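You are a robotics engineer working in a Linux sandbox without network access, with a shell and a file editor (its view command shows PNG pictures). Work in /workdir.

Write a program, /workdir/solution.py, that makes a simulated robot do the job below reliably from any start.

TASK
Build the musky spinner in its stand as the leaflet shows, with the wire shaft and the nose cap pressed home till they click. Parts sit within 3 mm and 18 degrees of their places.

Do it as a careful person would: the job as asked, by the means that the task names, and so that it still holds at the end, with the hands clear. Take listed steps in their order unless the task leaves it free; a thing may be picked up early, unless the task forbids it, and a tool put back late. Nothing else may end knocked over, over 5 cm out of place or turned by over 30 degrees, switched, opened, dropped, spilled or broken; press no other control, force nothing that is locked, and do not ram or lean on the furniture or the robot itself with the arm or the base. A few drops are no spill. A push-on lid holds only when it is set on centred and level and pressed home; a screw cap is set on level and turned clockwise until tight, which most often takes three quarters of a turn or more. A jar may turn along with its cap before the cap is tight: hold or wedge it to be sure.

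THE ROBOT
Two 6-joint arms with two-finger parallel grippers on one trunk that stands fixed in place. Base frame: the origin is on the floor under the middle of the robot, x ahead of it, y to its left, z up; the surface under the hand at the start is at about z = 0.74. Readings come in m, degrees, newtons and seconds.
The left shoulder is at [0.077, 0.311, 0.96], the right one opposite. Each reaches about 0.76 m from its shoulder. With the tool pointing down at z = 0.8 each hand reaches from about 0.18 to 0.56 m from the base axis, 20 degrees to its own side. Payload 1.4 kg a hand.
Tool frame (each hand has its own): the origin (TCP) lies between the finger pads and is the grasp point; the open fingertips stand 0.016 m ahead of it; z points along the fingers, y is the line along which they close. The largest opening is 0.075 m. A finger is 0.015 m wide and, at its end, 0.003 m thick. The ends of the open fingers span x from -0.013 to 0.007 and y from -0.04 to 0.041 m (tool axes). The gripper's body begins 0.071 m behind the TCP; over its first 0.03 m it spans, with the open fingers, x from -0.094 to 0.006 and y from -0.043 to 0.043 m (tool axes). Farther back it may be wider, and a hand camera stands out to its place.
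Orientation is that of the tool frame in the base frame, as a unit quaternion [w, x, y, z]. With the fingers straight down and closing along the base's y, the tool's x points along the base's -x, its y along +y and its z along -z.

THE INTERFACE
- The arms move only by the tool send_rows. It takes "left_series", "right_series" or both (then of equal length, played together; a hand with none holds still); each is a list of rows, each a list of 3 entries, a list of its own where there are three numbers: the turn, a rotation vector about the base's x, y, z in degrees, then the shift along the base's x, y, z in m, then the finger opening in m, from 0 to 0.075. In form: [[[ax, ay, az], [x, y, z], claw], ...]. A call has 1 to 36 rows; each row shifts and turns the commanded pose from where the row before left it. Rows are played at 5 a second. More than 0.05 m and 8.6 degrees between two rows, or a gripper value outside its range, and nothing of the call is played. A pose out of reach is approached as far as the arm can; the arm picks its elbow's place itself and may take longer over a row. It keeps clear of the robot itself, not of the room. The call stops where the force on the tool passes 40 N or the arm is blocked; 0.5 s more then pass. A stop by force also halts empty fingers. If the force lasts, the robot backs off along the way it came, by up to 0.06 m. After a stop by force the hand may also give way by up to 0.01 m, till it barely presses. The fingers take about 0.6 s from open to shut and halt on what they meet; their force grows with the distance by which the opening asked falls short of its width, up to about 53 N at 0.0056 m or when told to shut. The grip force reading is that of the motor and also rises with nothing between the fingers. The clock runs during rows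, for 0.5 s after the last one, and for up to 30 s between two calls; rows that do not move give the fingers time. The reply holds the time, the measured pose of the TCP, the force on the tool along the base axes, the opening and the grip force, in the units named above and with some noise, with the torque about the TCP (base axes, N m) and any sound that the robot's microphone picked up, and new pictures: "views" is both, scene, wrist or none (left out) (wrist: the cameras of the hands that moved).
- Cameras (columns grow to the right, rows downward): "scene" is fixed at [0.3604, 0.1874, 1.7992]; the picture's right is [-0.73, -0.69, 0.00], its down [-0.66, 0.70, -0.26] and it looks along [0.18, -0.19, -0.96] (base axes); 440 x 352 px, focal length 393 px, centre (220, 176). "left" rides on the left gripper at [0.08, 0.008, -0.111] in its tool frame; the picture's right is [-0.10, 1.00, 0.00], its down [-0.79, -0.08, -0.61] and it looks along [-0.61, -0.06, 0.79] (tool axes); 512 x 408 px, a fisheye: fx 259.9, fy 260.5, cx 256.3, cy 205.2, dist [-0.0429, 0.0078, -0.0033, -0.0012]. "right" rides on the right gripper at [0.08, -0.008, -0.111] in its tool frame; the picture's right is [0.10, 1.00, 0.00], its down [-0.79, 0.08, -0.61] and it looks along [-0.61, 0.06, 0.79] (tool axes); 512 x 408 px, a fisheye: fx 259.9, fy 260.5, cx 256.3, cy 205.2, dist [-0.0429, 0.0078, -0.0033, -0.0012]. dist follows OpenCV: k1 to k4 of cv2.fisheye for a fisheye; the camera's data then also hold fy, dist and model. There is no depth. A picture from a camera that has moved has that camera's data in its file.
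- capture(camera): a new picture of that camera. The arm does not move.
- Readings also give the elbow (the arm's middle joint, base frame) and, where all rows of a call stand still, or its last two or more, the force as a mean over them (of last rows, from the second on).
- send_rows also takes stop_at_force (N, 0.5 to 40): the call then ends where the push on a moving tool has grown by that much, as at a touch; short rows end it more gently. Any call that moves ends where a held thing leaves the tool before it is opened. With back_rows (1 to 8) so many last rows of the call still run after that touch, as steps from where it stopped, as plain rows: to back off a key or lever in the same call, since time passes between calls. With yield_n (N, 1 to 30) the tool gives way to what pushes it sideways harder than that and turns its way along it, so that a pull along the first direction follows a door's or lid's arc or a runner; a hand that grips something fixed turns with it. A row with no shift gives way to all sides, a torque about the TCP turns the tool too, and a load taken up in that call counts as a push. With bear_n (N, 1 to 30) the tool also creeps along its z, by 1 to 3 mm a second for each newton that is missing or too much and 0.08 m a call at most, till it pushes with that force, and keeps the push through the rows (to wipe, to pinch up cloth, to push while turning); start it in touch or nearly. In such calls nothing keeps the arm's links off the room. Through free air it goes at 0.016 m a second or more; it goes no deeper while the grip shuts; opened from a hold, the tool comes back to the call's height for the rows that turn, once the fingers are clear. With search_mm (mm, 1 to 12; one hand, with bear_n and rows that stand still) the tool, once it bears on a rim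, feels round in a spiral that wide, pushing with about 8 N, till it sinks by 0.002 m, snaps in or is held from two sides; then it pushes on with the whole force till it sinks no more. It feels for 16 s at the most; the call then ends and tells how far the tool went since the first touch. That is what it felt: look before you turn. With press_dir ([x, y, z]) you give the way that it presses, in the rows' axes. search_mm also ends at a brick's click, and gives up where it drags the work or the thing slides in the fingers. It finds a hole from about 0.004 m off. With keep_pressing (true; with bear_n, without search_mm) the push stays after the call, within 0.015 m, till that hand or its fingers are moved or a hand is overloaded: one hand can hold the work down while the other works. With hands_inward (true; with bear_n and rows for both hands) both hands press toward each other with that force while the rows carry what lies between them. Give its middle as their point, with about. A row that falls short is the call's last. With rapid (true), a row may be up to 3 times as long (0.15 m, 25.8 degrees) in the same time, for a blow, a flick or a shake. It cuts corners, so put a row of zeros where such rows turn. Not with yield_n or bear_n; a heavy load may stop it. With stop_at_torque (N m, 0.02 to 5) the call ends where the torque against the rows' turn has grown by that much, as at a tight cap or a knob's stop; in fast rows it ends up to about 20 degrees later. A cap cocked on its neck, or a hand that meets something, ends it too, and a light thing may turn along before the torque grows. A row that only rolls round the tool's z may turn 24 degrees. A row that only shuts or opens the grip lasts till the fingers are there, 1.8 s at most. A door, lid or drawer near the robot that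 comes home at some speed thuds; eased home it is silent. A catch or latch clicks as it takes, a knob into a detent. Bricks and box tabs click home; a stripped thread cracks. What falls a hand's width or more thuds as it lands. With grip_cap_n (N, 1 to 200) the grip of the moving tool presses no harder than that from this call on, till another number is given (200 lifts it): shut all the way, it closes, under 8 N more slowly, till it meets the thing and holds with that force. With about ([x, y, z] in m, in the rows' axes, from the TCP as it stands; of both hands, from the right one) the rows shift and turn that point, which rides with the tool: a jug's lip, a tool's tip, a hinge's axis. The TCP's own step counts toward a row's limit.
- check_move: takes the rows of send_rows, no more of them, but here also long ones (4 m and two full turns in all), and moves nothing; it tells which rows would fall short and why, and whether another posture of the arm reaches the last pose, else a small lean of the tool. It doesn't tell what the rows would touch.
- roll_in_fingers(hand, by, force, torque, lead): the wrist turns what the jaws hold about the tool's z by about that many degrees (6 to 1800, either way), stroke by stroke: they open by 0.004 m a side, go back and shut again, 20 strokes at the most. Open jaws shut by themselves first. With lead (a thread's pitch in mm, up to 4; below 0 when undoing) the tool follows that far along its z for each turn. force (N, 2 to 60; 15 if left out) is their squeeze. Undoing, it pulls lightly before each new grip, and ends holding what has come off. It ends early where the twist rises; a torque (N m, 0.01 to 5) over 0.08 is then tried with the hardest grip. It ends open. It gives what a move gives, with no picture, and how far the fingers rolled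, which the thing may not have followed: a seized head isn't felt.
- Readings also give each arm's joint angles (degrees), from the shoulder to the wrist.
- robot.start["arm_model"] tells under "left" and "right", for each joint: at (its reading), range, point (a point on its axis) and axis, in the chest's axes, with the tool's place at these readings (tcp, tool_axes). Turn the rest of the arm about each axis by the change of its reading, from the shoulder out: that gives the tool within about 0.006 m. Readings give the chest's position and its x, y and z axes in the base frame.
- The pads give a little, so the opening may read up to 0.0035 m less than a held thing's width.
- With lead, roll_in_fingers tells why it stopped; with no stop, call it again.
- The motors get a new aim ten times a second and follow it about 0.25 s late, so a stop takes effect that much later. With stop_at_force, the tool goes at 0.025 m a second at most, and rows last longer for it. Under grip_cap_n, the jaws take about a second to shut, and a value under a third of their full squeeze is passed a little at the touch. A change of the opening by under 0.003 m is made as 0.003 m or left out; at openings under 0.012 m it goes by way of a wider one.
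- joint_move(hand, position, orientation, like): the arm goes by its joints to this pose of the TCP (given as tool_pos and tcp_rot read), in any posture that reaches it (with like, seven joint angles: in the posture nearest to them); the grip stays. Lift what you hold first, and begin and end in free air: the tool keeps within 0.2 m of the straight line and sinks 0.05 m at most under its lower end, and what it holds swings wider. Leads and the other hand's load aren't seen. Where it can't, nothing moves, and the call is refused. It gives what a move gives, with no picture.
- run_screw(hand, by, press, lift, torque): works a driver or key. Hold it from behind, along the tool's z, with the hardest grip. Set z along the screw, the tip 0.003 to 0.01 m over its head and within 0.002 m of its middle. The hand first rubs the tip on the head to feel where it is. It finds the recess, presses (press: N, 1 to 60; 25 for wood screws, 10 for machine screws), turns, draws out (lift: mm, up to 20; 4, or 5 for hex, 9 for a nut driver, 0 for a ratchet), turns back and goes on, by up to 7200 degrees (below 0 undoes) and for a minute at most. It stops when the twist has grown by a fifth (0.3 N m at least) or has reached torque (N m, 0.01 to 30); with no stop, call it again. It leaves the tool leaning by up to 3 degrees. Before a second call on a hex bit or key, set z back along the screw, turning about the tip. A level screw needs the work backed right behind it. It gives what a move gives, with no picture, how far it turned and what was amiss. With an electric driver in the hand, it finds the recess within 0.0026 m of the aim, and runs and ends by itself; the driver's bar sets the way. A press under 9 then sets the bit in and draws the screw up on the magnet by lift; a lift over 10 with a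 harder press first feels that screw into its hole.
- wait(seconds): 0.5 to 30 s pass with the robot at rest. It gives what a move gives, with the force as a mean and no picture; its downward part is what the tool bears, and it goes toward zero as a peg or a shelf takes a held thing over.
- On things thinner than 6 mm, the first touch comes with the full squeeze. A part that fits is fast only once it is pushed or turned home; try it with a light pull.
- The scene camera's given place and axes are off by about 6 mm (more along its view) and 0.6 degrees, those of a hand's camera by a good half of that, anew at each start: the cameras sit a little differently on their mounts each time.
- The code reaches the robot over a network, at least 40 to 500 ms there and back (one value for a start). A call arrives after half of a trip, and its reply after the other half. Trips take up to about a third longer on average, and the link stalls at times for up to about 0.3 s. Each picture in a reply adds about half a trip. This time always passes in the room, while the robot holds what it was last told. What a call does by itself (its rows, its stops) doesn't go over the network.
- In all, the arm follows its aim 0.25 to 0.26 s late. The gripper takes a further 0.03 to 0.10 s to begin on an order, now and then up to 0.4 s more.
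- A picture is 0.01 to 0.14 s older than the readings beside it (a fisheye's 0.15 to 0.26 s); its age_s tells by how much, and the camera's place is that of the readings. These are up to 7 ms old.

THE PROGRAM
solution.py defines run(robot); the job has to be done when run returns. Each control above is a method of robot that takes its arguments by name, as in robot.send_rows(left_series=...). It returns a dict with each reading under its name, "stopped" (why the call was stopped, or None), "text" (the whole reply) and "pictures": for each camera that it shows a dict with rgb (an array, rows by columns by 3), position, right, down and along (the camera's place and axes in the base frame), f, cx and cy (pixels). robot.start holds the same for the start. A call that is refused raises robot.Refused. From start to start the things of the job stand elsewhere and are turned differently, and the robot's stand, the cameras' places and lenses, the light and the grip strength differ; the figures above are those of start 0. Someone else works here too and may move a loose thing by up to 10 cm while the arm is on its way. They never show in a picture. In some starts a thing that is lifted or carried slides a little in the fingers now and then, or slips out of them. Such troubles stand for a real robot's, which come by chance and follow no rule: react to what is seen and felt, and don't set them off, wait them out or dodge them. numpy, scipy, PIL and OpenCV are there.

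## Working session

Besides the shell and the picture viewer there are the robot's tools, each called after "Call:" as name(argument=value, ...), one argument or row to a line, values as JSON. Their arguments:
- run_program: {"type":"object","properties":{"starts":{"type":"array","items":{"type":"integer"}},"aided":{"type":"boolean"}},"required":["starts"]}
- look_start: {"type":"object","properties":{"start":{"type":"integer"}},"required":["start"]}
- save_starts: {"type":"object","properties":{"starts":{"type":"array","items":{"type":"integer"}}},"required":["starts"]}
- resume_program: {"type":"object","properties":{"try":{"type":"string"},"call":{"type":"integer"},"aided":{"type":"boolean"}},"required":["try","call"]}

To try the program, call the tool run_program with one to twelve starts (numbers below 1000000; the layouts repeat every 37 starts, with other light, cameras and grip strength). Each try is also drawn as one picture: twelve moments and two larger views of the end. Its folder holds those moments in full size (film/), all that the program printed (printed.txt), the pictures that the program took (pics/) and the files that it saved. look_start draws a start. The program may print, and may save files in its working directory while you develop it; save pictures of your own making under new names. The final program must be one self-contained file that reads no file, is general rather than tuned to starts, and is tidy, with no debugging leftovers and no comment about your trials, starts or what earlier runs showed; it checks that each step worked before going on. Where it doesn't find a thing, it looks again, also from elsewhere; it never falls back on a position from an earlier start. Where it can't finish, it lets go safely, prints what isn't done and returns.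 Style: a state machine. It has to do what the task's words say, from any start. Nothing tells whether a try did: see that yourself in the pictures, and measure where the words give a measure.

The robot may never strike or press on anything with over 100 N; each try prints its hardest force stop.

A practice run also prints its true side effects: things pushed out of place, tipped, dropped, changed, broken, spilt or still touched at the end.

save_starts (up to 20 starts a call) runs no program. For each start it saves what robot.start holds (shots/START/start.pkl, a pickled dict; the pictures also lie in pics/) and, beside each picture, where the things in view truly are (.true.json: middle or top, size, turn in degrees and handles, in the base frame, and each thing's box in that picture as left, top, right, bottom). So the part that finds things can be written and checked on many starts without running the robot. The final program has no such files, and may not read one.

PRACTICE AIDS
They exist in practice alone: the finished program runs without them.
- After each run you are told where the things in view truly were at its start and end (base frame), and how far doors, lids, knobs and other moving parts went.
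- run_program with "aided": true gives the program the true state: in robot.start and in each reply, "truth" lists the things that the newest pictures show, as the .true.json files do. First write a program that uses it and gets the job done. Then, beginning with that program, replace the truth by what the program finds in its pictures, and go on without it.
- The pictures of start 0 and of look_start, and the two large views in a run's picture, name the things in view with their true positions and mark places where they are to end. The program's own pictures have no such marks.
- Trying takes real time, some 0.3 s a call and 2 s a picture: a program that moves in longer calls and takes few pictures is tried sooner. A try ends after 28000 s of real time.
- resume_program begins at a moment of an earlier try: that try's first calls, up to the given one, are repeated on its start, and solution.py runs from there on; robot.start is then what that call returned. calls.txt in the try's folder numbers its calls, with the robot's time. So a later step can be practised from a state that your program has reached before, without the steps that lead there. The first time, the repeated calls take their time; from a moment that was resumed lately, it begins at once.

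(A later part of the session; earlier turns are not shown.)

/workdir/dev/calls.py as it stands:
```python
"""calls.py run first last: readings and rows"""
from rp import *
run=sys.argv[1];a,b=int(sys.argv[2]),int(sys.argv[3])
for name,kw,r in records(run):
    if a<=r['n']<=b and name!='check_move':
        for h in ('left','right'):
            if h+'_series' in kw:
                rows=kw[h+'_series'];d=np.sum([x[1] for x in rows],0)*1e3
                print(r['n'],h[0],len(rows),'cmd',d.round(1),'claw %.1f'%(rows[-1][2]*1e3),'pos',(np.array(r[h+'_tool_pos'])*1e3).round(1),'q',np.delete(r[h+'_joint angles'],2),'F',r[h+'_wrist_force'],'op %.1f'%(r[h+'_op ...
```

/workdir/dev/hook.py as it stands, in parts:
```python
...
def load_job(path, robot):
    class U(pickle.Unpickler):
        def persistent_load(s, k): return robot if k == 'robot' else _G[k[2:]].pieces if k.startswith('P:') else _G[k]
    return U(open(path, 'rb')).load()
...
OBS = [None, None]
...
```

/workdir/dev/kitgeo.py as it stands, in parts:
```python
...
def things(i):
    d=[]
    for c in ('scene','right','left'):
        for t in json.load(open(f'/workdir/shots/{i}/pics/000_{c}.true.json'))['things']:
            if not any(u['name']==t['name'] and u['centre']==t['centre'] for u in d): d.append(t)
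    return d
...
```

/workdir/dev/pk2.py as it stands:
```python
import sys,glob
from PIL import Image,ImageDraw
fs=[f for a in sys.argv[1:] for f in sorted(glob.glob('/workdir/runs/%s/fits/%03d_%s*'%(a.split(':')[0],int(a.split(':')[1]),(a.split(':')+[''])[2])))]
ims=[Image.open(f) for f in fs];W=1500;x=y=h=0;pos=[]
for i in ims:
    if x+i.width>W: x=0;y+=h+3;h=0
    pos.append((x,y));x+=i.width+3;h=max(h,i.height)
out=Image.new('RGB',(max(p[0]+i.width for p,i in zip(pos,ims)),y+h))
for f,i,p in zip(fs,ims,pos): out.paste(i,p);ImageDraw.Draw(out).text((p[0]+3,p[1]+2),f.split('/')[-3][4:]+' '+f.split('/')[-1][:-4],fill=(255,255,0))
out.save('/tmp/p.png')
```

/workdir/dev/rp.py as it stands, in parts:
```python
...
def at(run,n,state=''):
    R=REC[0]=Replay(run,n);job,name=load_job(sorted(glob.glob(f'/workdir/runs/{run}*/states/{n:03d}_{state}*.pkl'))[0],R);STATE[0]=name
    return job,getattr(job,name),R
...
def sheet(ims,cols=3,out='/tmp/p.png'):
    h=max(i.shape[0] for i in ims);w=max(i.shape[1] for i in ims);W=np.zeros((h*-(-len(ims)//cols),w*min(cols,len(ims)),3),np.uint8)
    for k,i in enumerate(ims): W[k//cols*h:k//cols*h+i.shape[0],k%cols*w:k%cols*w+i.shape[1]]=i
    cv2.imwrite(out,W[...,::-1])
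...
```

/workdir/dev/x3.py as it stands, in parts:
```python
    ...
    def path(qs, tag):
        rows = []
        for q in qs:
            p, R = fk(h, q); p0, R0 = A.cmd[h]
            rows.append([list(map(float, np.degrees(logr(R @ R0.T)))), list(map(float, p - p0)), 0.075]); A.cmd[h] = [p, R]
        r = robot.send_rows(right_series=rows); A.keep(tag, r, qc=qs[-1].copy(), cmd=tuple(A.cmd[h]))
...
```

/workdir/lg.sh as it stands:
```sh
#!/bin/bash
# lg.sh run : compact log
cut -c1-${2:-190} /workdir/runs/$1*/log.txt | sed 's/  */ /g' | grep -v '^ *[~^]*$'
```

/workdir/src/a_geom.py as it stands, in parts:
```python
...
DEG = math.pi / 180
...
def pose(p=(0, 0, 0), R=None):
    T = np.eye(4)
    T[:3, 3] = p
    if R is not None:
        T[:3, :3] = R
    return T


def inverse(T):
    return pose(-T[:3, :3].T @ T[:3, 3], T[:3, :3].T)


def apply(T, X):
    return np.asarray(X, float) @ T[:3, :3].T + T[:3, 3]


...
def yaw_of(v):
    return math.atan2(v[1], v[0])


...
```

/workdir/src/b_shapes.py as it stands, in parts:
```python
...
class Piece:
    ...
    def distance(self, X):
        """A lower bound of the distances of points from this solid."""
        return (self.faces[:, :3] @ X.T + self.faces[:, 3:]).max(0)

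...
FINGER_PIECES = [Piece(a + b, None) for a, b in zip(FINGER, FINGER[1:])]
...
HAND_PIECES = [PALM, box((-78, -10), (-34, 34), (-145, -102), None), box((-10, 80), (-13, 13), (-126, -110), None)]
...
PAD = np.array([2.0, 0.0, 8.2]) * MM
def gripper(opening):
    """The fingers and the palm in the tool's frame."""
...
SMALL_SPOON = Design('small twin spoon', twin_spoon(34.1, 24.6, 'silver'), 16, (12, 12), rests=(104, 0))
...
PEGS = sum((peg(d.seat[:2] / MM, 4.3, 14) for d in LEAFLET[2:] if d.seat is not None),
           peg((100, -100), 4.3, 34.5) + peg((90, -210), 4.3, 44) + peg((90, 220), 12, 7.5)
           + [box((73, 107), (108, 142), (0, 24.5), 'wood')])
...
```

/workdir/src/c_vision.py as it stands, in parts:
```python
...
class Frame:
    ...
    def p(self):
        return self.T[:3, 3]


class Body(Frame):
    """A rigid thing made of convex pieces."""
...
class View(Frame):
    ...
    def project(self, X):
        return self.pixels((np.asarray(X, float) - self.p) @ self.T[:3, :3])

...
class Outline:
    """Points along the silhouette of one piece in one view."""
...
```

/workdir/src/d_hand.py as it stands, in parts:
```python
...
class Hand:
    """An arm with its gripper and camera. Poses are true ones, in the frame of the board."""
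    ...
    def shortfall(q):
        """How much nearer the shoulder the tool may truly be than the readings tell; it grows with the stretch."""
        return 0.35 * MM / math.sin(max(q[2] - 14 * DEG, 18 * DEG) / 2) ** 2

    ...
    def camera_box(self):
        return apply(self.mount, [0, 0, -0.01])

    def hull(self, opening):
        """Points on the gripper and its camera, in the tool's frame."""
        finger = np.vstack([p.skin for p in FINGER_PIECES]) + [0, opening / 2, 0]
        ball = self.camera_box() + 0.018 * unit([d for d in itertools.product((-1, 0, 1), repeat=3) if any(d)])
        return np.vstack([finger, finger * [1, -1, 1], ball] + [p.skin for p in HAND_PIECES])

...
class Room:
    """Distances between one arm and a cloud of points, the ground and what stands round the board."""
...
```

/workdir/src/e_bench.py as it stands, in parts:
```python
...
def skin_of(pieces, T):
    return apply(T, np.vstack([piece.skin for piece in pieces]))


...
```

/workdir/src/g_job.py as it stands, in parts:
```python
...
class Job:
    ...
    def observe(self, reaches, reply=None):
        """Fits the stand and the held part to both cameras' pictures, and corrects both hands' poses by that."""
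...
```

View /tmp/p.png

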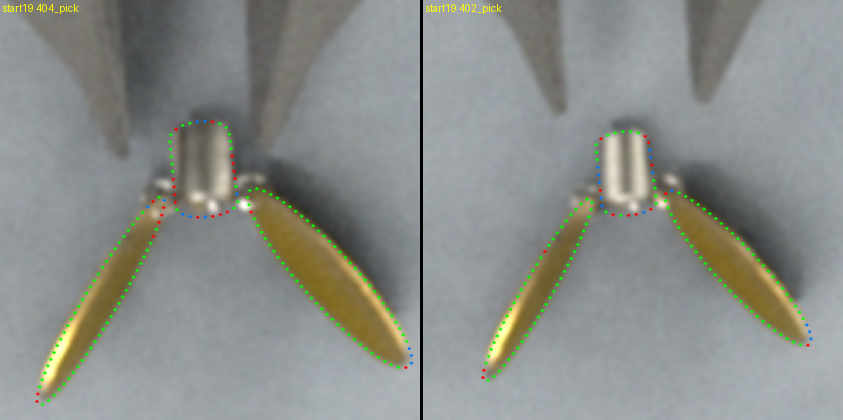

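```bash
cd /workdir/dev && cat > q22.py <<'EOF'
from rp import *
import rp
run,n,m=sys.argv[1],int(sys.argv[2]),int(sys.argv[3])
job,state,R=at(run,n,'fetch');rp.LOG=lambda *a:None
h=job.grasp.hand;b=job.bench;d=job.part
_pr=Hand.play_rows
def pr(s,*a,**k):
    r=_pr(s,*a,**k)
    T=s.T;tips=apply(T,[(x,y*(s.opening/2+.002),.0137) for x in(-.0045,.007) for y in(-1,1)])
    out=[]
    for name,pts in [(x.name[:8],skin_of(bb.pieces,bb.T)) for x,bb in b.things.items()]+[('pegs',skin_of(PEGS,pose()))]:
        room=Room(s,pts,s.opening);local=apply(inverse(T),pts);folded=np.column_stack([local[:,0],np.abs(local[:,1])-s.opening/2,local[:,2]])
        g=[p.distance(folded).min() for p in FINGER_PIECES]+[p.distance(local).min() for p in HAND_PIECES]+[np.linalg.norm(local-s.camera_box(),axis=1).min()-.018]
        if min(g)<.02: out.append('%s %d:%.1f'%(name,np.argmin(g),min(g)*1e3))
    X=apply(T,s.hull(s.opening));k=X[:,2].argsort()
    print(R.n,'pads',(s.pads*1e3).round(1),'tips z',(tips[:,2]*1e3).round(1),'cam z %.0f'%(apply(T,s.camera_box())[2]*1e3),*out,'| F',s.force)
    if R.n>=m: raise SystemExit
    return r
Hand.play_rows=pr
print('goal pads',apply(job.grasp.T,PAD)*1e3,'short',job.grasp.short*1e3,'z axis',job.grasp.T[:3,2],'y',job.grasp.T[:3,1],'shortfall',h.shortfall(job.grasp.q)*1e3)
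try: state()
except Trouble as t: print(t)
EOF
python q22.py 033_start19 399 408; python q22.py 033_start19 412 424; python q22.py 033_start19 436 446
```

```text
goal pads [ 8.11 57.23  8.71] short 2.1320987929757353 z axis [-0.16 -0.44 -0.88] y [-0.94  0.34 -0.  ] shortfall 2.3890459715656274
402 pads [13.2 69.9 36.6] tips z [28.8 28.5 34.2 34. ] cam z 193 nose cap 1:17.6 large tw 0:16.3 | F [-0.3 -0.3  0.4]
403 pads [11.1 65.9 22.2] tips z [14.3 14.1 20.1 19.8] cam z 179 nose cap 2:10.5 large tw 0:8.7 pegs 1:13.6 | F [1.8 0.  1.1]
404 pads [ 7.6 61.8 14.2] tips z [ 6.2  6.3 12.  12. ] cam z 171 nose cap 2:3.2 large tw 0:4.5 pegs 2:9.1 | F [-2.4  0.7  1.6]
405 pads [ 8.2 60.6 14. ] tips z [ 5.9  6.  11.7 11.7] cam z 171 nose cap 2:3.6 large tw 0:4.9 pegs 1:8.6 | F [-0.3  1.9  4.5]
406 pads [ 8.9 60.4 13.6] tips z [ 5.5  5.6 11.3 11.3] cam z 171 nose cap 2:3.6 large tw 0:4.8 pegs 1:8.2 | F [-4.1  3.6  7.7]
407 pads [ 8.7 60.5 14.4] tips z [ 6.3  6.4 12.1 12.1] cam z 171 nose cap 2:3.6 large tw 0:4.9 pegs 1:8.8 | F [1.8 0.2 0.6]
408 pads [12.4 73.5 39.1] tips z [31.  31.1 36.7 36.9] cam z 196 nose cap 1:14.8 | F [-2.4 -1.  -0.1]
goal pads [ 7.94 57.    8.71] short 2.132098792975735 z axis [-0.16 -0.44 -0.88] y [-0.94  0.34 -0.  ] shortfall 2.3570469663153877
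415 pads [12.1 69.7 37.9] tips z [30.1 29.8 35.5 35.2] cam z 194 nose cap 1:16.9 large tw 0:16.8 | F [ 0.  -0.6 -0.2]
416 pads [11.5 65.5 20.3] tips z [12.3 12.2 18.1 17.9] cam z 177 nose cap 2:9.6 large tw 0:7.9 pegs 1:12.6 | F [ 3.1  0.7 -0.9]
417 pads [10.6 65.6 20.2] tips z [12.2 12.1 17.9 17.9] cam z 177 nose cap 2:9.0 large tw 0:7.7 pegs 1:12.5 | F [-1.6  0.   0.1]
418 pads [11.3 65.4 22.3] tips z [14.3 14.2 20.1 20. ] cam z 179 nose cap 2:10.7 large tw 0:8.4 pegs 1:13.6 | F [-1.8  0.7  0.1]
419 pads [ 9.9 59.4 16.1] tips z [ 8.1  7.9 14.  13.7] cam z 173 nose cap 2:6.1 large tw 0:5.2 pegs 2:9.2 | F [-1.4 -0.1  0.8]
420 pads [10.5 58.  15. ] tips z [ 7.3  6.8 13.1 12.6] cam z 172 nose cap 2:5.8 large tw 0:3.9 pegs 1:8.7 | F [1.5 1.9 4.3]
421 pads [10.4 58.  13.3] tips z [ 5.6  5.  11.3 10.8] cam z 170 nose cap 2:4.3 large tw 0:3.8 pegs 2:8.2 | F [-6.   1.3  4.1]
422 pads [11.2 57.7 13.6] tips z [ 5.9  5.4 11.7 11.1] cam z 170 nose cap 2:5.0 large tw 0:3.3 pegs 1:8.5 | F [0.5 2.4 4.3]
423 pads [11.3 57.8 13.8] tips z [ 6.2  5.5 11.9 11.2] cam z 170 nose cap 2:4.9 large tw 0:3.2 pegs 1:8.7 | F [ 1.6 -0.2  1.5]
424 pads [15.6 70.3 37.8] tips z [30.1 29.4 35.9 35.2] cam z 194 nose cap 1:18.6 large tw 0:17.9 | F [-1.6 -0.6 -0.5]
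goal pads [ 8.14 57.13  8.71] short 2.132098792975735 z axis [-0.16 -0.44 -0.88] y [-0.94  0.34 -0.  ] shortfall 2.384978620737285
439 pads [12.7 71.1 37.3] tips z [29.6 29.2 35.  34.6] cam z 194 nose cap 1:17.0 large tw 0:17.1 | F [-0.9  0.   0.6]
440 pads [10.6 66.9 19.4] tips z [11.4 11.4 17.1 17.2] cam z 176 nose cap 2:8.7 large tw 0:7.6 pegs 1:11.2 | F [-1.3  0.5  0.1]
441 pads [10.3 65.3 20.1] tips z [12.1 12.1 17.9 17.9] cam z 177 nose cap 2:8.7 large tw 0:7.8 pegs 1:12.1 | F [ 1.8  0.2 -1.1]
442 pads [ 9.  64.5 20.5] tips z [12.5 12.6 18.3 18.4] cam z 178 nose cap 2:8.0 large tw 0:6.8 pegs 1:12.6 | F [-1.8  0.7 -0.6]
443 pads [11.6 60.2 17.7] tips z [ 9.9  9.5 15.7 15.3] cam z 175 nose cap 2:8.5 large tw 0:4.5 pegs 1:9.7 | F [-0.1  0.1  0.9]
444 pads [11.5 58.6 13.9] tips z [ 6.1  5.7 11.8 11.4] cam z 171 nose cap 2:6.1 large tw 0:3.4 pegs 2:8.2 | F [1.8 1.7 4. ]
445 pads [11.6 58.4 13.6] tips z [ 5.8  5.3 11.5 11.1] cam z 170 nose cap 2:5.4 large tw 0:3.3 pegs 2:8.0 | F [-0.7  1.8  5.1]
446 pads [12.2 58.3 14.4] tips z [ 6.6  6.1 12.4 11.8] cam z 171 nose cap 2:6.1 large tw 0:2.8 pegs 1:8.3 | F [-1.4  0.2  0.9]
```

```bash
cd /workdir/dev && cat > q23.py <<'EOF'
from rp import *
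import rp
rp.LOG=lambda *a:None
ims=[]
for run,k in (('033_start19',3),('033_start76',7),('033_start76',9),('033_start23',7)):
    f=sorted(glob.glob(f'/workdir/runs/{run}/states/*_align.pkl'))[k];n=int(os.path.basename(f)[:3])
    job,state,R=at(run,n,'align');job.observe((7,5,3,2,1.5));v=OBS[0][1];h=job.hand
    im=(np.clip(v.image*1.6/255,0,1)**.6*255).astype(np.uint8);im=cv2.resize(im,None,fx=2,fy=2,interpolation=cv2.INTER_CUBIC)
    body=Body(gripper(h.opening)+HAND_PIECES[1:],h.T)
    for j,p in enumerate(body.pieces):
        o=Outline(v,body,p,4.0)
        if len(o.X): cv2.polylines(im,[np.round((o.polygon+.25)*2).astype(np.int32)],True,(255,0,0) if j==0 else (0,255,0) if j in(3,6) else (0,160,255),1,cv2.LINE_AA)
    c=(v.project(apply(h.T,[-.03,0,-.05]))*2).astype(int);x0,y0=np.clip(c-[280,240],0,[1024-560,816-480])
    ims.append(np.ascontiguousarray(im[y0:y0+480,x0:x0+560][::-1,::-1]))
sheet(ims,2)
EOF
python q23.py
```

```text
(no output)
```

View /tmp/p.png

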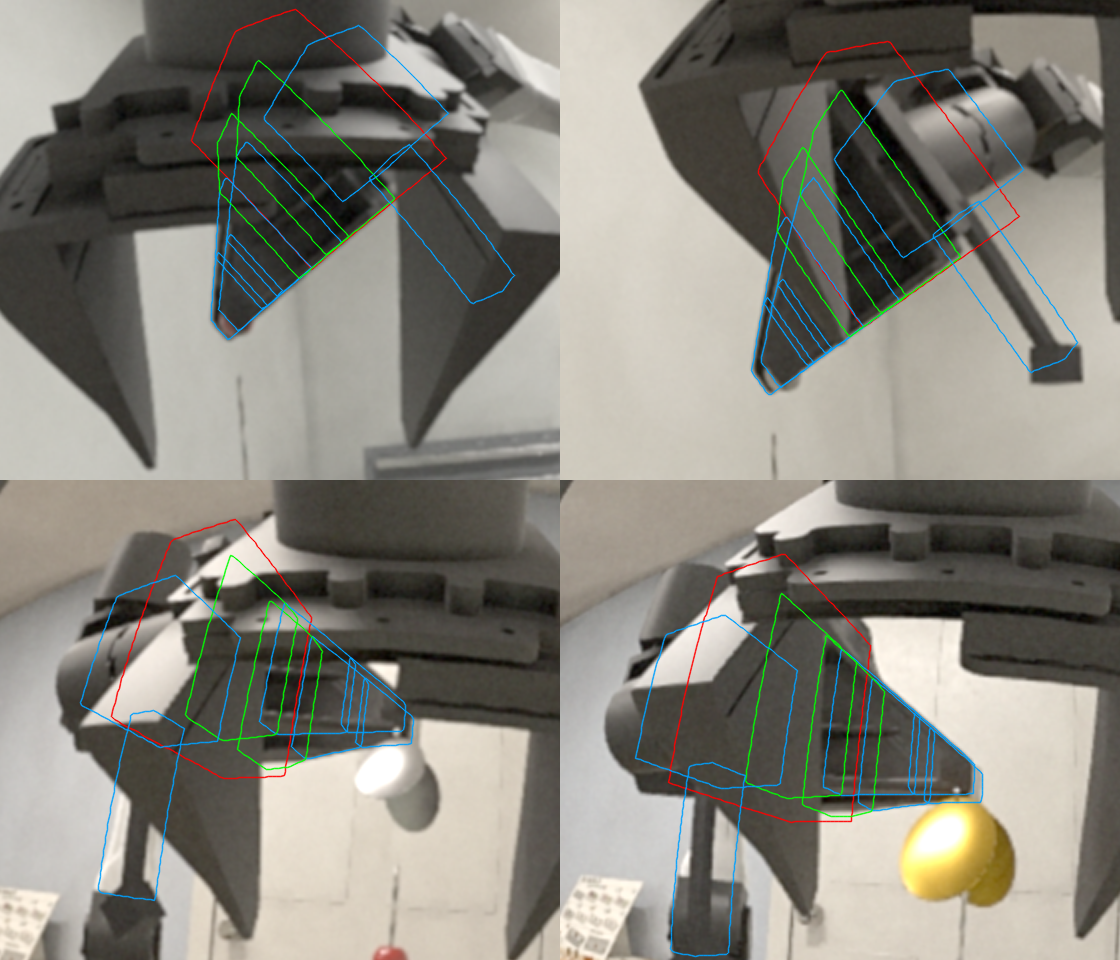

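```bash
cd /workdir/dev && python pk2.py 033_start68:554 033_start68:557 033_start68:574 033_start68:551 033_start68:219 033_start68:212; ../lg.sh 033_start68 170 | grep -v TEXT | sed -n '/\[231\] t/,/choose first/p' | head -40
```

```text
[231] t=604 cpu=120 fetch first red bead left lean 66 cost 2.0 q [ 2. 44. 96. 41. 65. 83.]
 [234] register 94 [-0.2 0.39 -0.67] part 0.92(25) [ 0.22 -0.33 -0.03]
 [234] register 94 [-0.2 0.39 -0.67] part 0.92(25) [ 0.22 -0.33 -0.03]
 [242] held 0.83(18) [-0.35 -0.05 -0.23 -0. -0. 0. ] opening 12.2
[242] t=631 cpu=121 offer first red bead 
[247] t=648 cpu=122 align first red bead 
 [249] obs foot [ -1.14 0.06 283.12] tilt 0.4 part 0.78(18) [ 0.01 -0.01 -0.09] col 1.00(57)/0.94(53) [ 0.49 0.13 -0. ] w 196 107deg
 [251] obs foot [ -0.88 -1.16 273.59] tilt 0.2 part 0.78(18) [-0. -0. -0.] col 1.00(63)/0.93(53) [ 0.35 -0.6 0. ] 
 [253] obs foot [ 0.79 0.33 269.97] tilt 0.1 part 0.72(18) [-0.01 -0. 0.05] col 1.00(66)/0.86(52) [-0.83 -0.74 0. ] 
 [255] obs foot [ 0.57 0.5 265.07] tilt 0.2 part 0.78(18) [ 0.01 -0.01 -0.08] col 0.99(69)/0.91(52) [ 0.16 -0.08 0. ] 
[255] t=655 cpu=123 thread first red bead 
 [257] STIR 0.0018000000000000002 [ -8.65 -59.67 267.48]
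 [258] is_on offset [ 3.96 259.22] tug 3.5
[259] t=667 cpu=123 align first red bead 
 [261] obs foot [ -0.45 -0.07 275.05] tilt 0.1 part 0.72(18) [-0.01 -0. 0.01] col 1.00(62)/0.86(52) [ 0.44 -0.26 0. ] w 193 107deg
 [263] obs foot [ 0.54 -1.41 274.3 ] tilt 0.1 part 0.72(18) [-0.01 -0. 0.03] col 1.00(63)/0.97(52) [0.37 0.68 0. ] 
 [265] obs foot [ 2.56 -2.74 271.66] tilt 0.1 part 0.78(18) [0. 0.01 0.01] col 1.00(65)/0.89(52) [-0.17 0.25 0. ] 
 [267] obs foot [ 1.21 -1.81 265.07] tilt 0.4 part 0.61(18) [ 0.01 -0.01 -0.08] col 0.99(69)/0.97(52) [-0.4 0.46 0. ] 
[267] t=674 cpu=124 thread first red bead 
 [269] STIR 0.0018000000000000002 [ -8.65 -59.67 268.22]
[270] t=684 cpu=124 align first red bead 
 [272] obs foot [ 0.69 1.66 274.58] tilt 0.4 part 0.72(18) [-0.01 0.02 0.12] col 1.00(62)/0.87(52) [-0.17 -1.37 0. ] w 195 107deg
 [274] obs foot [ 0.36 1.97 275.15] tilt 0.3 part 0.78(18) [0. 0.01 0.01] col 1.00(62)/0.88(52) [ 0.13 -0.12 0. ] 
 [276] obs foot [ -0.64 0.53 273.85] tilt 0.1 part 0.78(18) [ 0.01 -0. -0.05] col 1.00(63)/0.89(52) [-0.02 1.18 0. ] 
 [278] obs foot [ -1.81 1.14 268.11] tilt 0.0 part 0.72(18) [0.01 0.01 0. ] col 1.00(67)/0.90(53) [0.37 0.1 0. ] 
[278] t=691 cpu=125 thread first red bead 
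 [280] STIR 0.0018000000000000002 [-11.28 -61.06 269.06]
[281] t=702 cpu=125 align first red bead 
 [283] obs foot [ -1.47 0.47 271.08] tilt 0.3 part 0.72(18) [0.01 0.01 0.01] col 1.00(65)/0.86(52) [-0.61 -0.72 0. ] w 192 108deg
 [285] obs foot [ 4.09 -0.9 276.11] tilt 0.3 part 0.67(18) [0.01 0.02 0.02] col 1.00(62)/0.86(53) [-0.07 0.38 0. ] 
 [287] obs foot [ 3.19 -1.92 272.02] tilt 0.2 part 0.72(18) [-0. 0.02 0.09] col 1.00(65)/0.91(52) [0.21 0.22 0. ] 
 [289] obs foot [ 3.11 -2.72 268.55] tilt 0.1 part 0.72(18) [ 0.01 0. -0.04] col 1.00(67)/0.83(53) [-0.11 0.51 0. ] 
[289] t=709 cpu=126 thread first red bead 
 [294] is_on offset [ 2.48 254.89] tug 6.5
[295] t=722 cpu=126 align first red bead 
 [297] obs foot [ 1.77 -2.93 272.42] tilt 0.3 part 0.67(18) [ 0.02 0.02 -0.02] col 1.00(64)/0.88(52) [ 0.1 -0.12 0. ] w 191 106deg
 [299] obs foot [ -2.17 1.69 276.66] tilt 0.1 part 0.72(18) [ 0.03 0.02 -0.03] col 1.00(61)/0.88(52) [ 0.12 -0.38 0. ] 
 [301] obs foot [ -3.24 2.8 271.64] tilt 0.1 part 0.67(18) [0.03 0.03 0.01] col 0.99(65)/0.85(53) [ 0.07 -0.09 0. ] 
[301] t=727 cpu=127 thread first red bead 
 [306] is_on offset [ 2.26 257.24] tug 5.8
```

View /tmp/p.png

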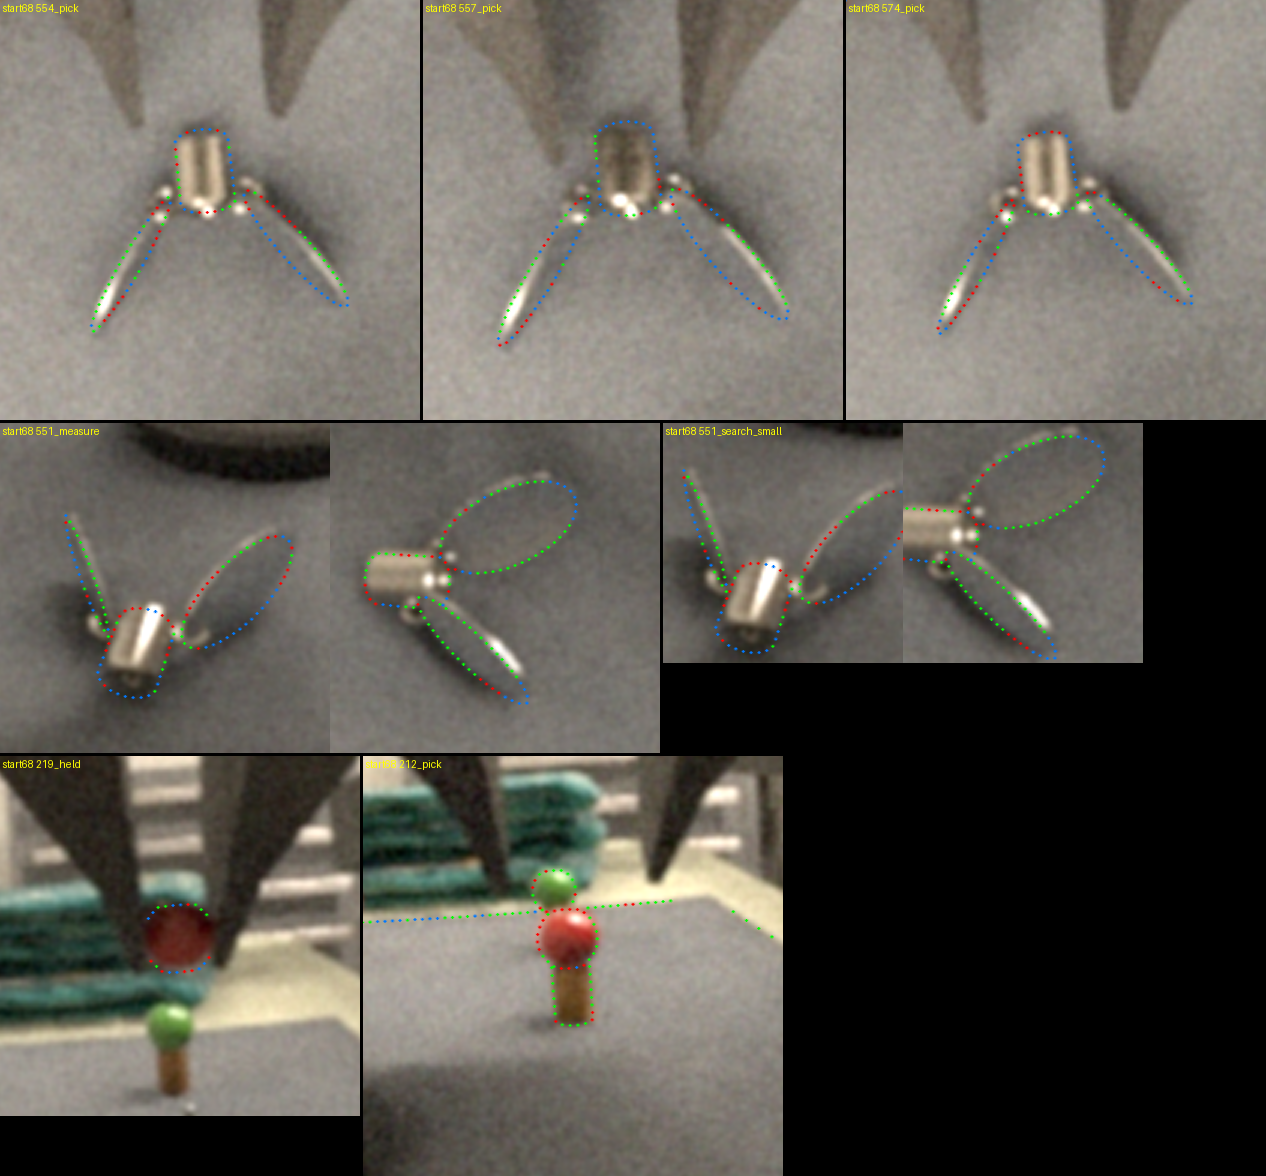

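```bash
cd /workdir/dev && ../lg.sh 033_start68 130 | grep -v "TEXT\|obs foot\|register" | sed -n '/\[301\] t/,/choose first/p' | head -40; ../lg.sh 033_start53 170 | grep -v "TEXT every" | sed -n '/choose second red/,$p' | head -24; python calls.py 033_start53 455 480 | cut -c1-190
```

```text
[301] t=727 cpu=127 thread first red bead 
 [306] is_on offset [ 2.26 257.24] tug 5.8
[306] t=737 cpu=127 lower first red bead 
[307] t=740 cpu=127 release first red bead 
[309] t=744 cpu=127 check first red bead 
 [311] check 1.00(21)/0.00(0) [0.33 0.13 0.48 0.04 0.01 0. ] yaw 50
[311] t=744 cpu=127 choose first red bead 
[456] t=928 cpu=125 choose second red bead 
 [460] measure small twin spoon 0.65(50)/0.68(42) [185.22 17.02 1.98] tilt 113 [-0.02 -0.2 -0.14 0.65 -0.44 -0.39]
[460] t=940 cpu=135 fetch small twin spoon right SHIFT lean 145 cost 9.4 q [23. 69. 61. -8. 92. 43.]
 [462] register 95 [0.2 0.67 0.19] part 0.54(98) [-0.04 0.23 0.07]
 [462] register 95 [0.2 0.67 0.19] part 0.54(98) [-0.04 0.23 0.07]
 [465] register 105 [ 0.25 -1.23 0.23] part 0.48(109) [ 0.05 0.15 -0.09]
 [465] register 105 [ 0.22 -1.52 0.29] part 0.47(108) [0.07 0.15 0.01]
 [470] TROUBLE the small twin spoon is not between the fingers
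[470] t=966 cpu=136 recover small twin spoon 
[474] t=971 cpu=136 find small twin spoon 
 [479] search small twin spoon 0.71 2 [194.94 8.36 1.96] tilt 105
[479] t=983 cpu=138 arrange small twin spoon 
[479] t=983 cpu=138 choose small twin spoon 
 [484] measure small twin spoon 0.68(52)/0.72(54) [205.85 8.39 -0.43] tilt 105 [-0.64 -0.34 -1. 0.05 0.73 1.02]
 [484] TROUBLE the small twin spoon cannot be taken
[484] t=996 cpu=144 recover small twin spoon 
[484] t=996 cpu=144 reorient small twin spoon 
[492] t=1014 cpu=150 find small twin spoon 
[492] t=1014 cpu=150 arrange small twin spoon 
[492] t=1014 cpu=150 choose small twin spoon 
 [496] measure small twin spoon 0.63(51)/0.67(54) [205.62 8.63 -0.65] tilt 105 [-0.26 0.24 -1.22 -0.17 1.45 0.67]
 [496] TROUBLE the small twin spoon cannot be taken
[496] t=1027 cpu=155 recover small twin spoon 
[496] t=1027 cpu=155 find small twin spoon 
458 r 20 cmd [193.5 -31.9 -78.7] claw 75.0 pos [592.3 -61.6 923.9] q [24.5 47.1 57.2 36.6 92.5  3.8] F [-1.8, 0.2, -0.5] op 75.0  
460 l 23 cmd [ 249.7   34.1 -121. ] claw 75.0 pos [605.8  76.2 916.2] q [ 20.1  50.7  52.2  39.3  77.6 -17.2] F [-2.9, 0.3, -0.6] op 75.0  
462 r 19 cmd [  85.6   51.4 -129.3] claw 18.5 pos [679.9  -8.5 798.3] q [23.1 68.5 60.4 -7.9 92.  43.5] F [0.0, 0.3, 0.4] op 18.9  
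463 r 5 cmd [ 9.3  7.6 -6.9] claw 18.5 pos [689.   -4.1 787.5] q [23.5 72.8 53.7 -5.2 93.3 43.8] F [-8.0, -4.5, 1.8] op 18.9  
464 r 2 cmd [0.4 2.2 3.8] claw 18.5 pos [689.9  -2.2 790.4] q [23.6 72.8 53.2 -4.9 93.4 43.8] F [-3.1, -1.5, 0.3] op 18.9  
465 r 8 cmd [ 6.2  3.  -6.1] claw 18.5 pos [696.6   1.3 786.8] q [23.7 75.7 48.3 -3.2 93.7 43.7] F [-2.4, -1.6, 1.1] op 18.9  
466 r 3 cmd [ 5.6  0.9 -4.6] claw 18.5 pos [701.1   4.8 782.8] q [23.4 78.4 44.1 -2.  92.  43.4] F [2.6, 2.1, -0.3] op 18.9  
467 r 2 cmd [ 1.6 -3.4 -0.5] claw 18.5 pos [702.4   2.  782.5] q [23.2 78.5 43.9 -2.  91.8 43.3] F [-0.3, -0.8, 1.8] op 18.9  
468 r 1 cmd [ 0.  -0.5 -0.5] claw 18.5 pos [702.7   1.7 781. ] q [23.1 78.8 43.6 -1.9 91.7 43.3] F [-2.4, -0.6, 0.6] op 18.9  
469 r 3 cmd [0. 0. 0.] claw 0.0 pos [702.3   1.6 781.2] q [23.  78.9 43.3 -1.5 91.1 43.1] F [-2.6, -0.2, 1.0] op 0.0  
470 r 3 cmd [0. 0. 0.] claw 0.0 pos [702.4   1.5 781.2] q [23.  78.9 43.3 -1.5 91.1 43.1] F [-3.6, -1.4, 0.5] op 0.0  
471 r 2 cmd [0. 0. 0.] claw 0.0 pos [702.4   1.5 781.2] q [23.  78.9 43.3 -1.5 91.1 43.1] F [-3.6, -1.7, 0.2] op 0.0  
472 r 3 cmd [0. 0. 0.] claw 18.5 pos [703.4   1.6 781.8] q [23.  78.9 43.4 -1.9 91.3 43.2] F [1.1, -0.9, -0.5] op 18.9  
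473 r 3 cmd [0.5 1.8 4.5] claw 18.5 pos [702.2   1.4 779.3] q [23.  78.8 43.8 -2.1 91.3 43.2] F [0.9, 1.1, -1.1] op 18.9  
474 r 8 cmd [-23.8 -11.   15. ] claw 18.5 pos [678.4  -9.7 791.6] q [22.9 69.  61.2 -9.3 91.3 43.2] F [3.3, 0.8, 0.1] op 18.9  
476 r 17 cmd [-76.5 -27.1 111. ] claw 75.0 pos [603.8 -39.7 902.3] q [26.  53.5 50.5 36.7 92.8  4.3] F [1.3, -0.4, -0.6] op 74.7  
478 r 17 cmd [-202.4 -334.9  134.7] claw 75.0 pos [ 400.2 -371.2 1042.5] q [-11.9  -5.1  99.4  50.6  90.    0. ] F [1.3, -1.1, 0.7] op 75.0  
479 l 5 cmd [  4.4 -13.4 -18.9] claw 75.0 pos [608.1  63.4 895.2] q [ 21.3  53.9  50.9  38.1  78.5 -16.6] F [-3.1, 1.3, -0.8] op 75.0  
```

```bash
cd /workdir/dev && python pk2.py 033_start53:460 033_start53:462 033_start53:465 033_start53:479; python q22.py 033_start53 460 470; python - <<'EOF'
from rp import *
job,name=load_job('/workdir/runs/033_start53/states/460_fetch.pkl',None);g=job.grasp;T=job.bench.things[SMALL_SPOON].T
print('R',g.T[:3,:3],'askew',math.degrees(math.acos(abs(g.T[:3,1]@T[:3,:3]@g.normal))),'point',g.point*1e3,'blade mid',[p.points.mean(0)*1e3 for p in SMALL_SPOON.pieces[1:]],'roll',math.degrees(math.asin(T[2,0])),'yaw',yaw_of(T[:3,2])/DEG,'normal world',T[:3,:3]@g.normal)
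EOF
```

```text
goal pads [157.91  21.33  19.66] short 0.0 z axis [ 0.79  0.31 -0.53] y [0.04 0.84 0.55] shortfall 2.2368237693975033
462 pads [134.8  11.5  36.5] tips z [31.6 44.1 24.1 36.6] cam z 41 small tw 0:19.9 | F [0.  0.3 0.4]
463 pads [144.9  15.3  25.4] tips z [20.5 32.9 13.1 25.4] cam z 30 small tw 0:5.4 | F [-8.  -4.5  1.8]
464 pads [145.8  17.1  28.3] tips z [23.4 35.8 15.9 28.3] cam z 32 small tw 0:6.9 | F [-3.1 -1.5  0.3]
465 pads [152.8  20.3  24.5] tips z [19.7 32.  12.2 24.5] cam z 28 small tw 0:3.8 | F [-2.4 -1.6  1.1]
466 pads [156.5  24.9  20.5] tips z [15.6 28.1  8.1 20.6] cam z 24 small tw 0:0.5 | F [ 2.6  2.1 -0.3]
467 pads [157.8  22.2  20.2] tips z [15.3 27.8  7.8 20.3] cam z 23 small tw 0:2.6 | F [-0.3 -0.8  1.8]
468 pads [158.   21.8  18.7] tips z [13.8 26.3  6.3 18.8] cam z 22 small tw 0:3.3 | F [-2.4 -0.6  0.6]
469 pads [157.6  21.8  18.9] tips z [19.1 21.2 11.6 13.8] cam z 23 | F [-2.6 -0.2  1. ]
470 pads [157.7  21.7  18.9] tips z [19.1 21.3 11.6 13.8] cam z 23 | F [-3.6 -1.4  0.5]
R [[-0.61  0.04  0.79]
 [ 0.45  0.84  0.31]
 [-0.65  0.55 -0.53]] askew 31.675528641704613 point [ 24.5    1.73 -21.77] blade mid [array([ 17.68,  -0.  , -11.9 ]), array([-17.68,  -0.  , -11.9 ])] roll 18.422358353698502 yaw 45.20941725670405 normal world [ 0.11 -0.99 -0.04]
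```

View /tmp/p.png

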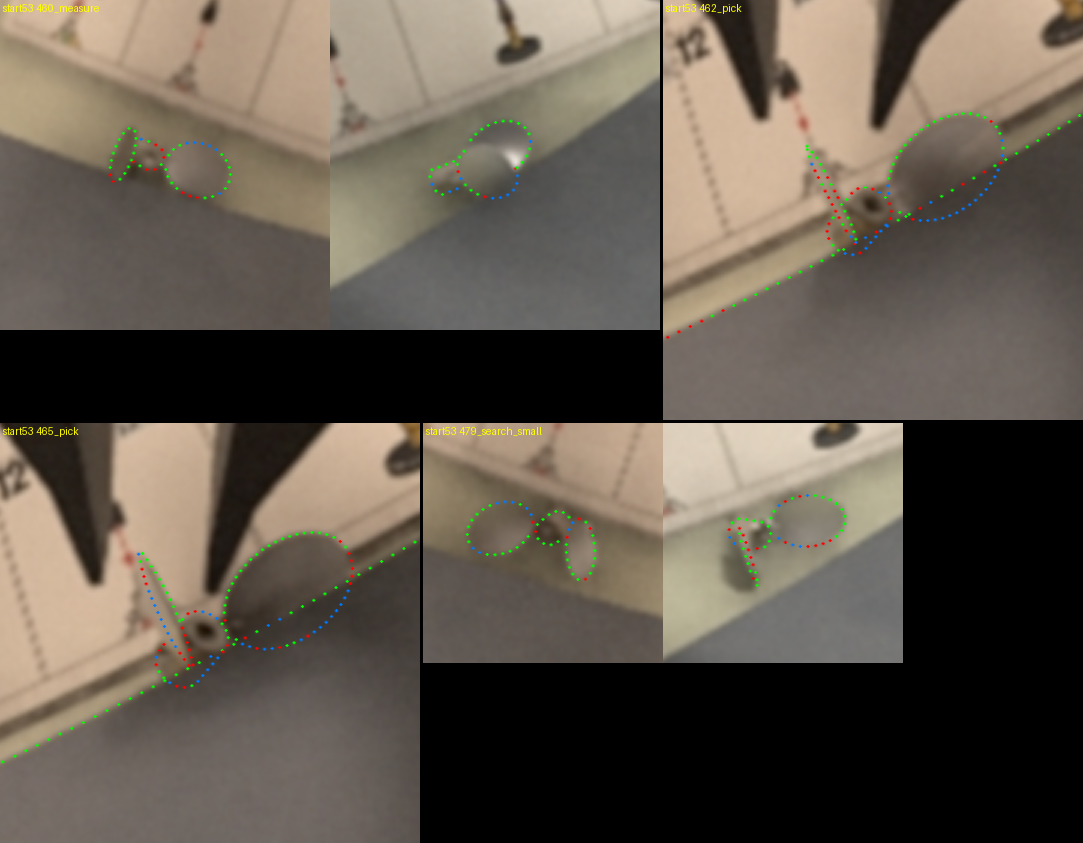

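```bash
cd /workdir && ls && wc -l src/*.py
```

```text
__pycache__
build.sh
dev
go.sh
lg.sh
pics
runs
shots
solution.py
src
start0
tab.py
   168 src/a_geom.py
   184 src/b_shapes.py
   331 src/c_vision.py
   449 src/d_hand.py
   495 src/e_bench.py
   310 src/f_plan.py
   452 src/g_job.py
  2389 total
```

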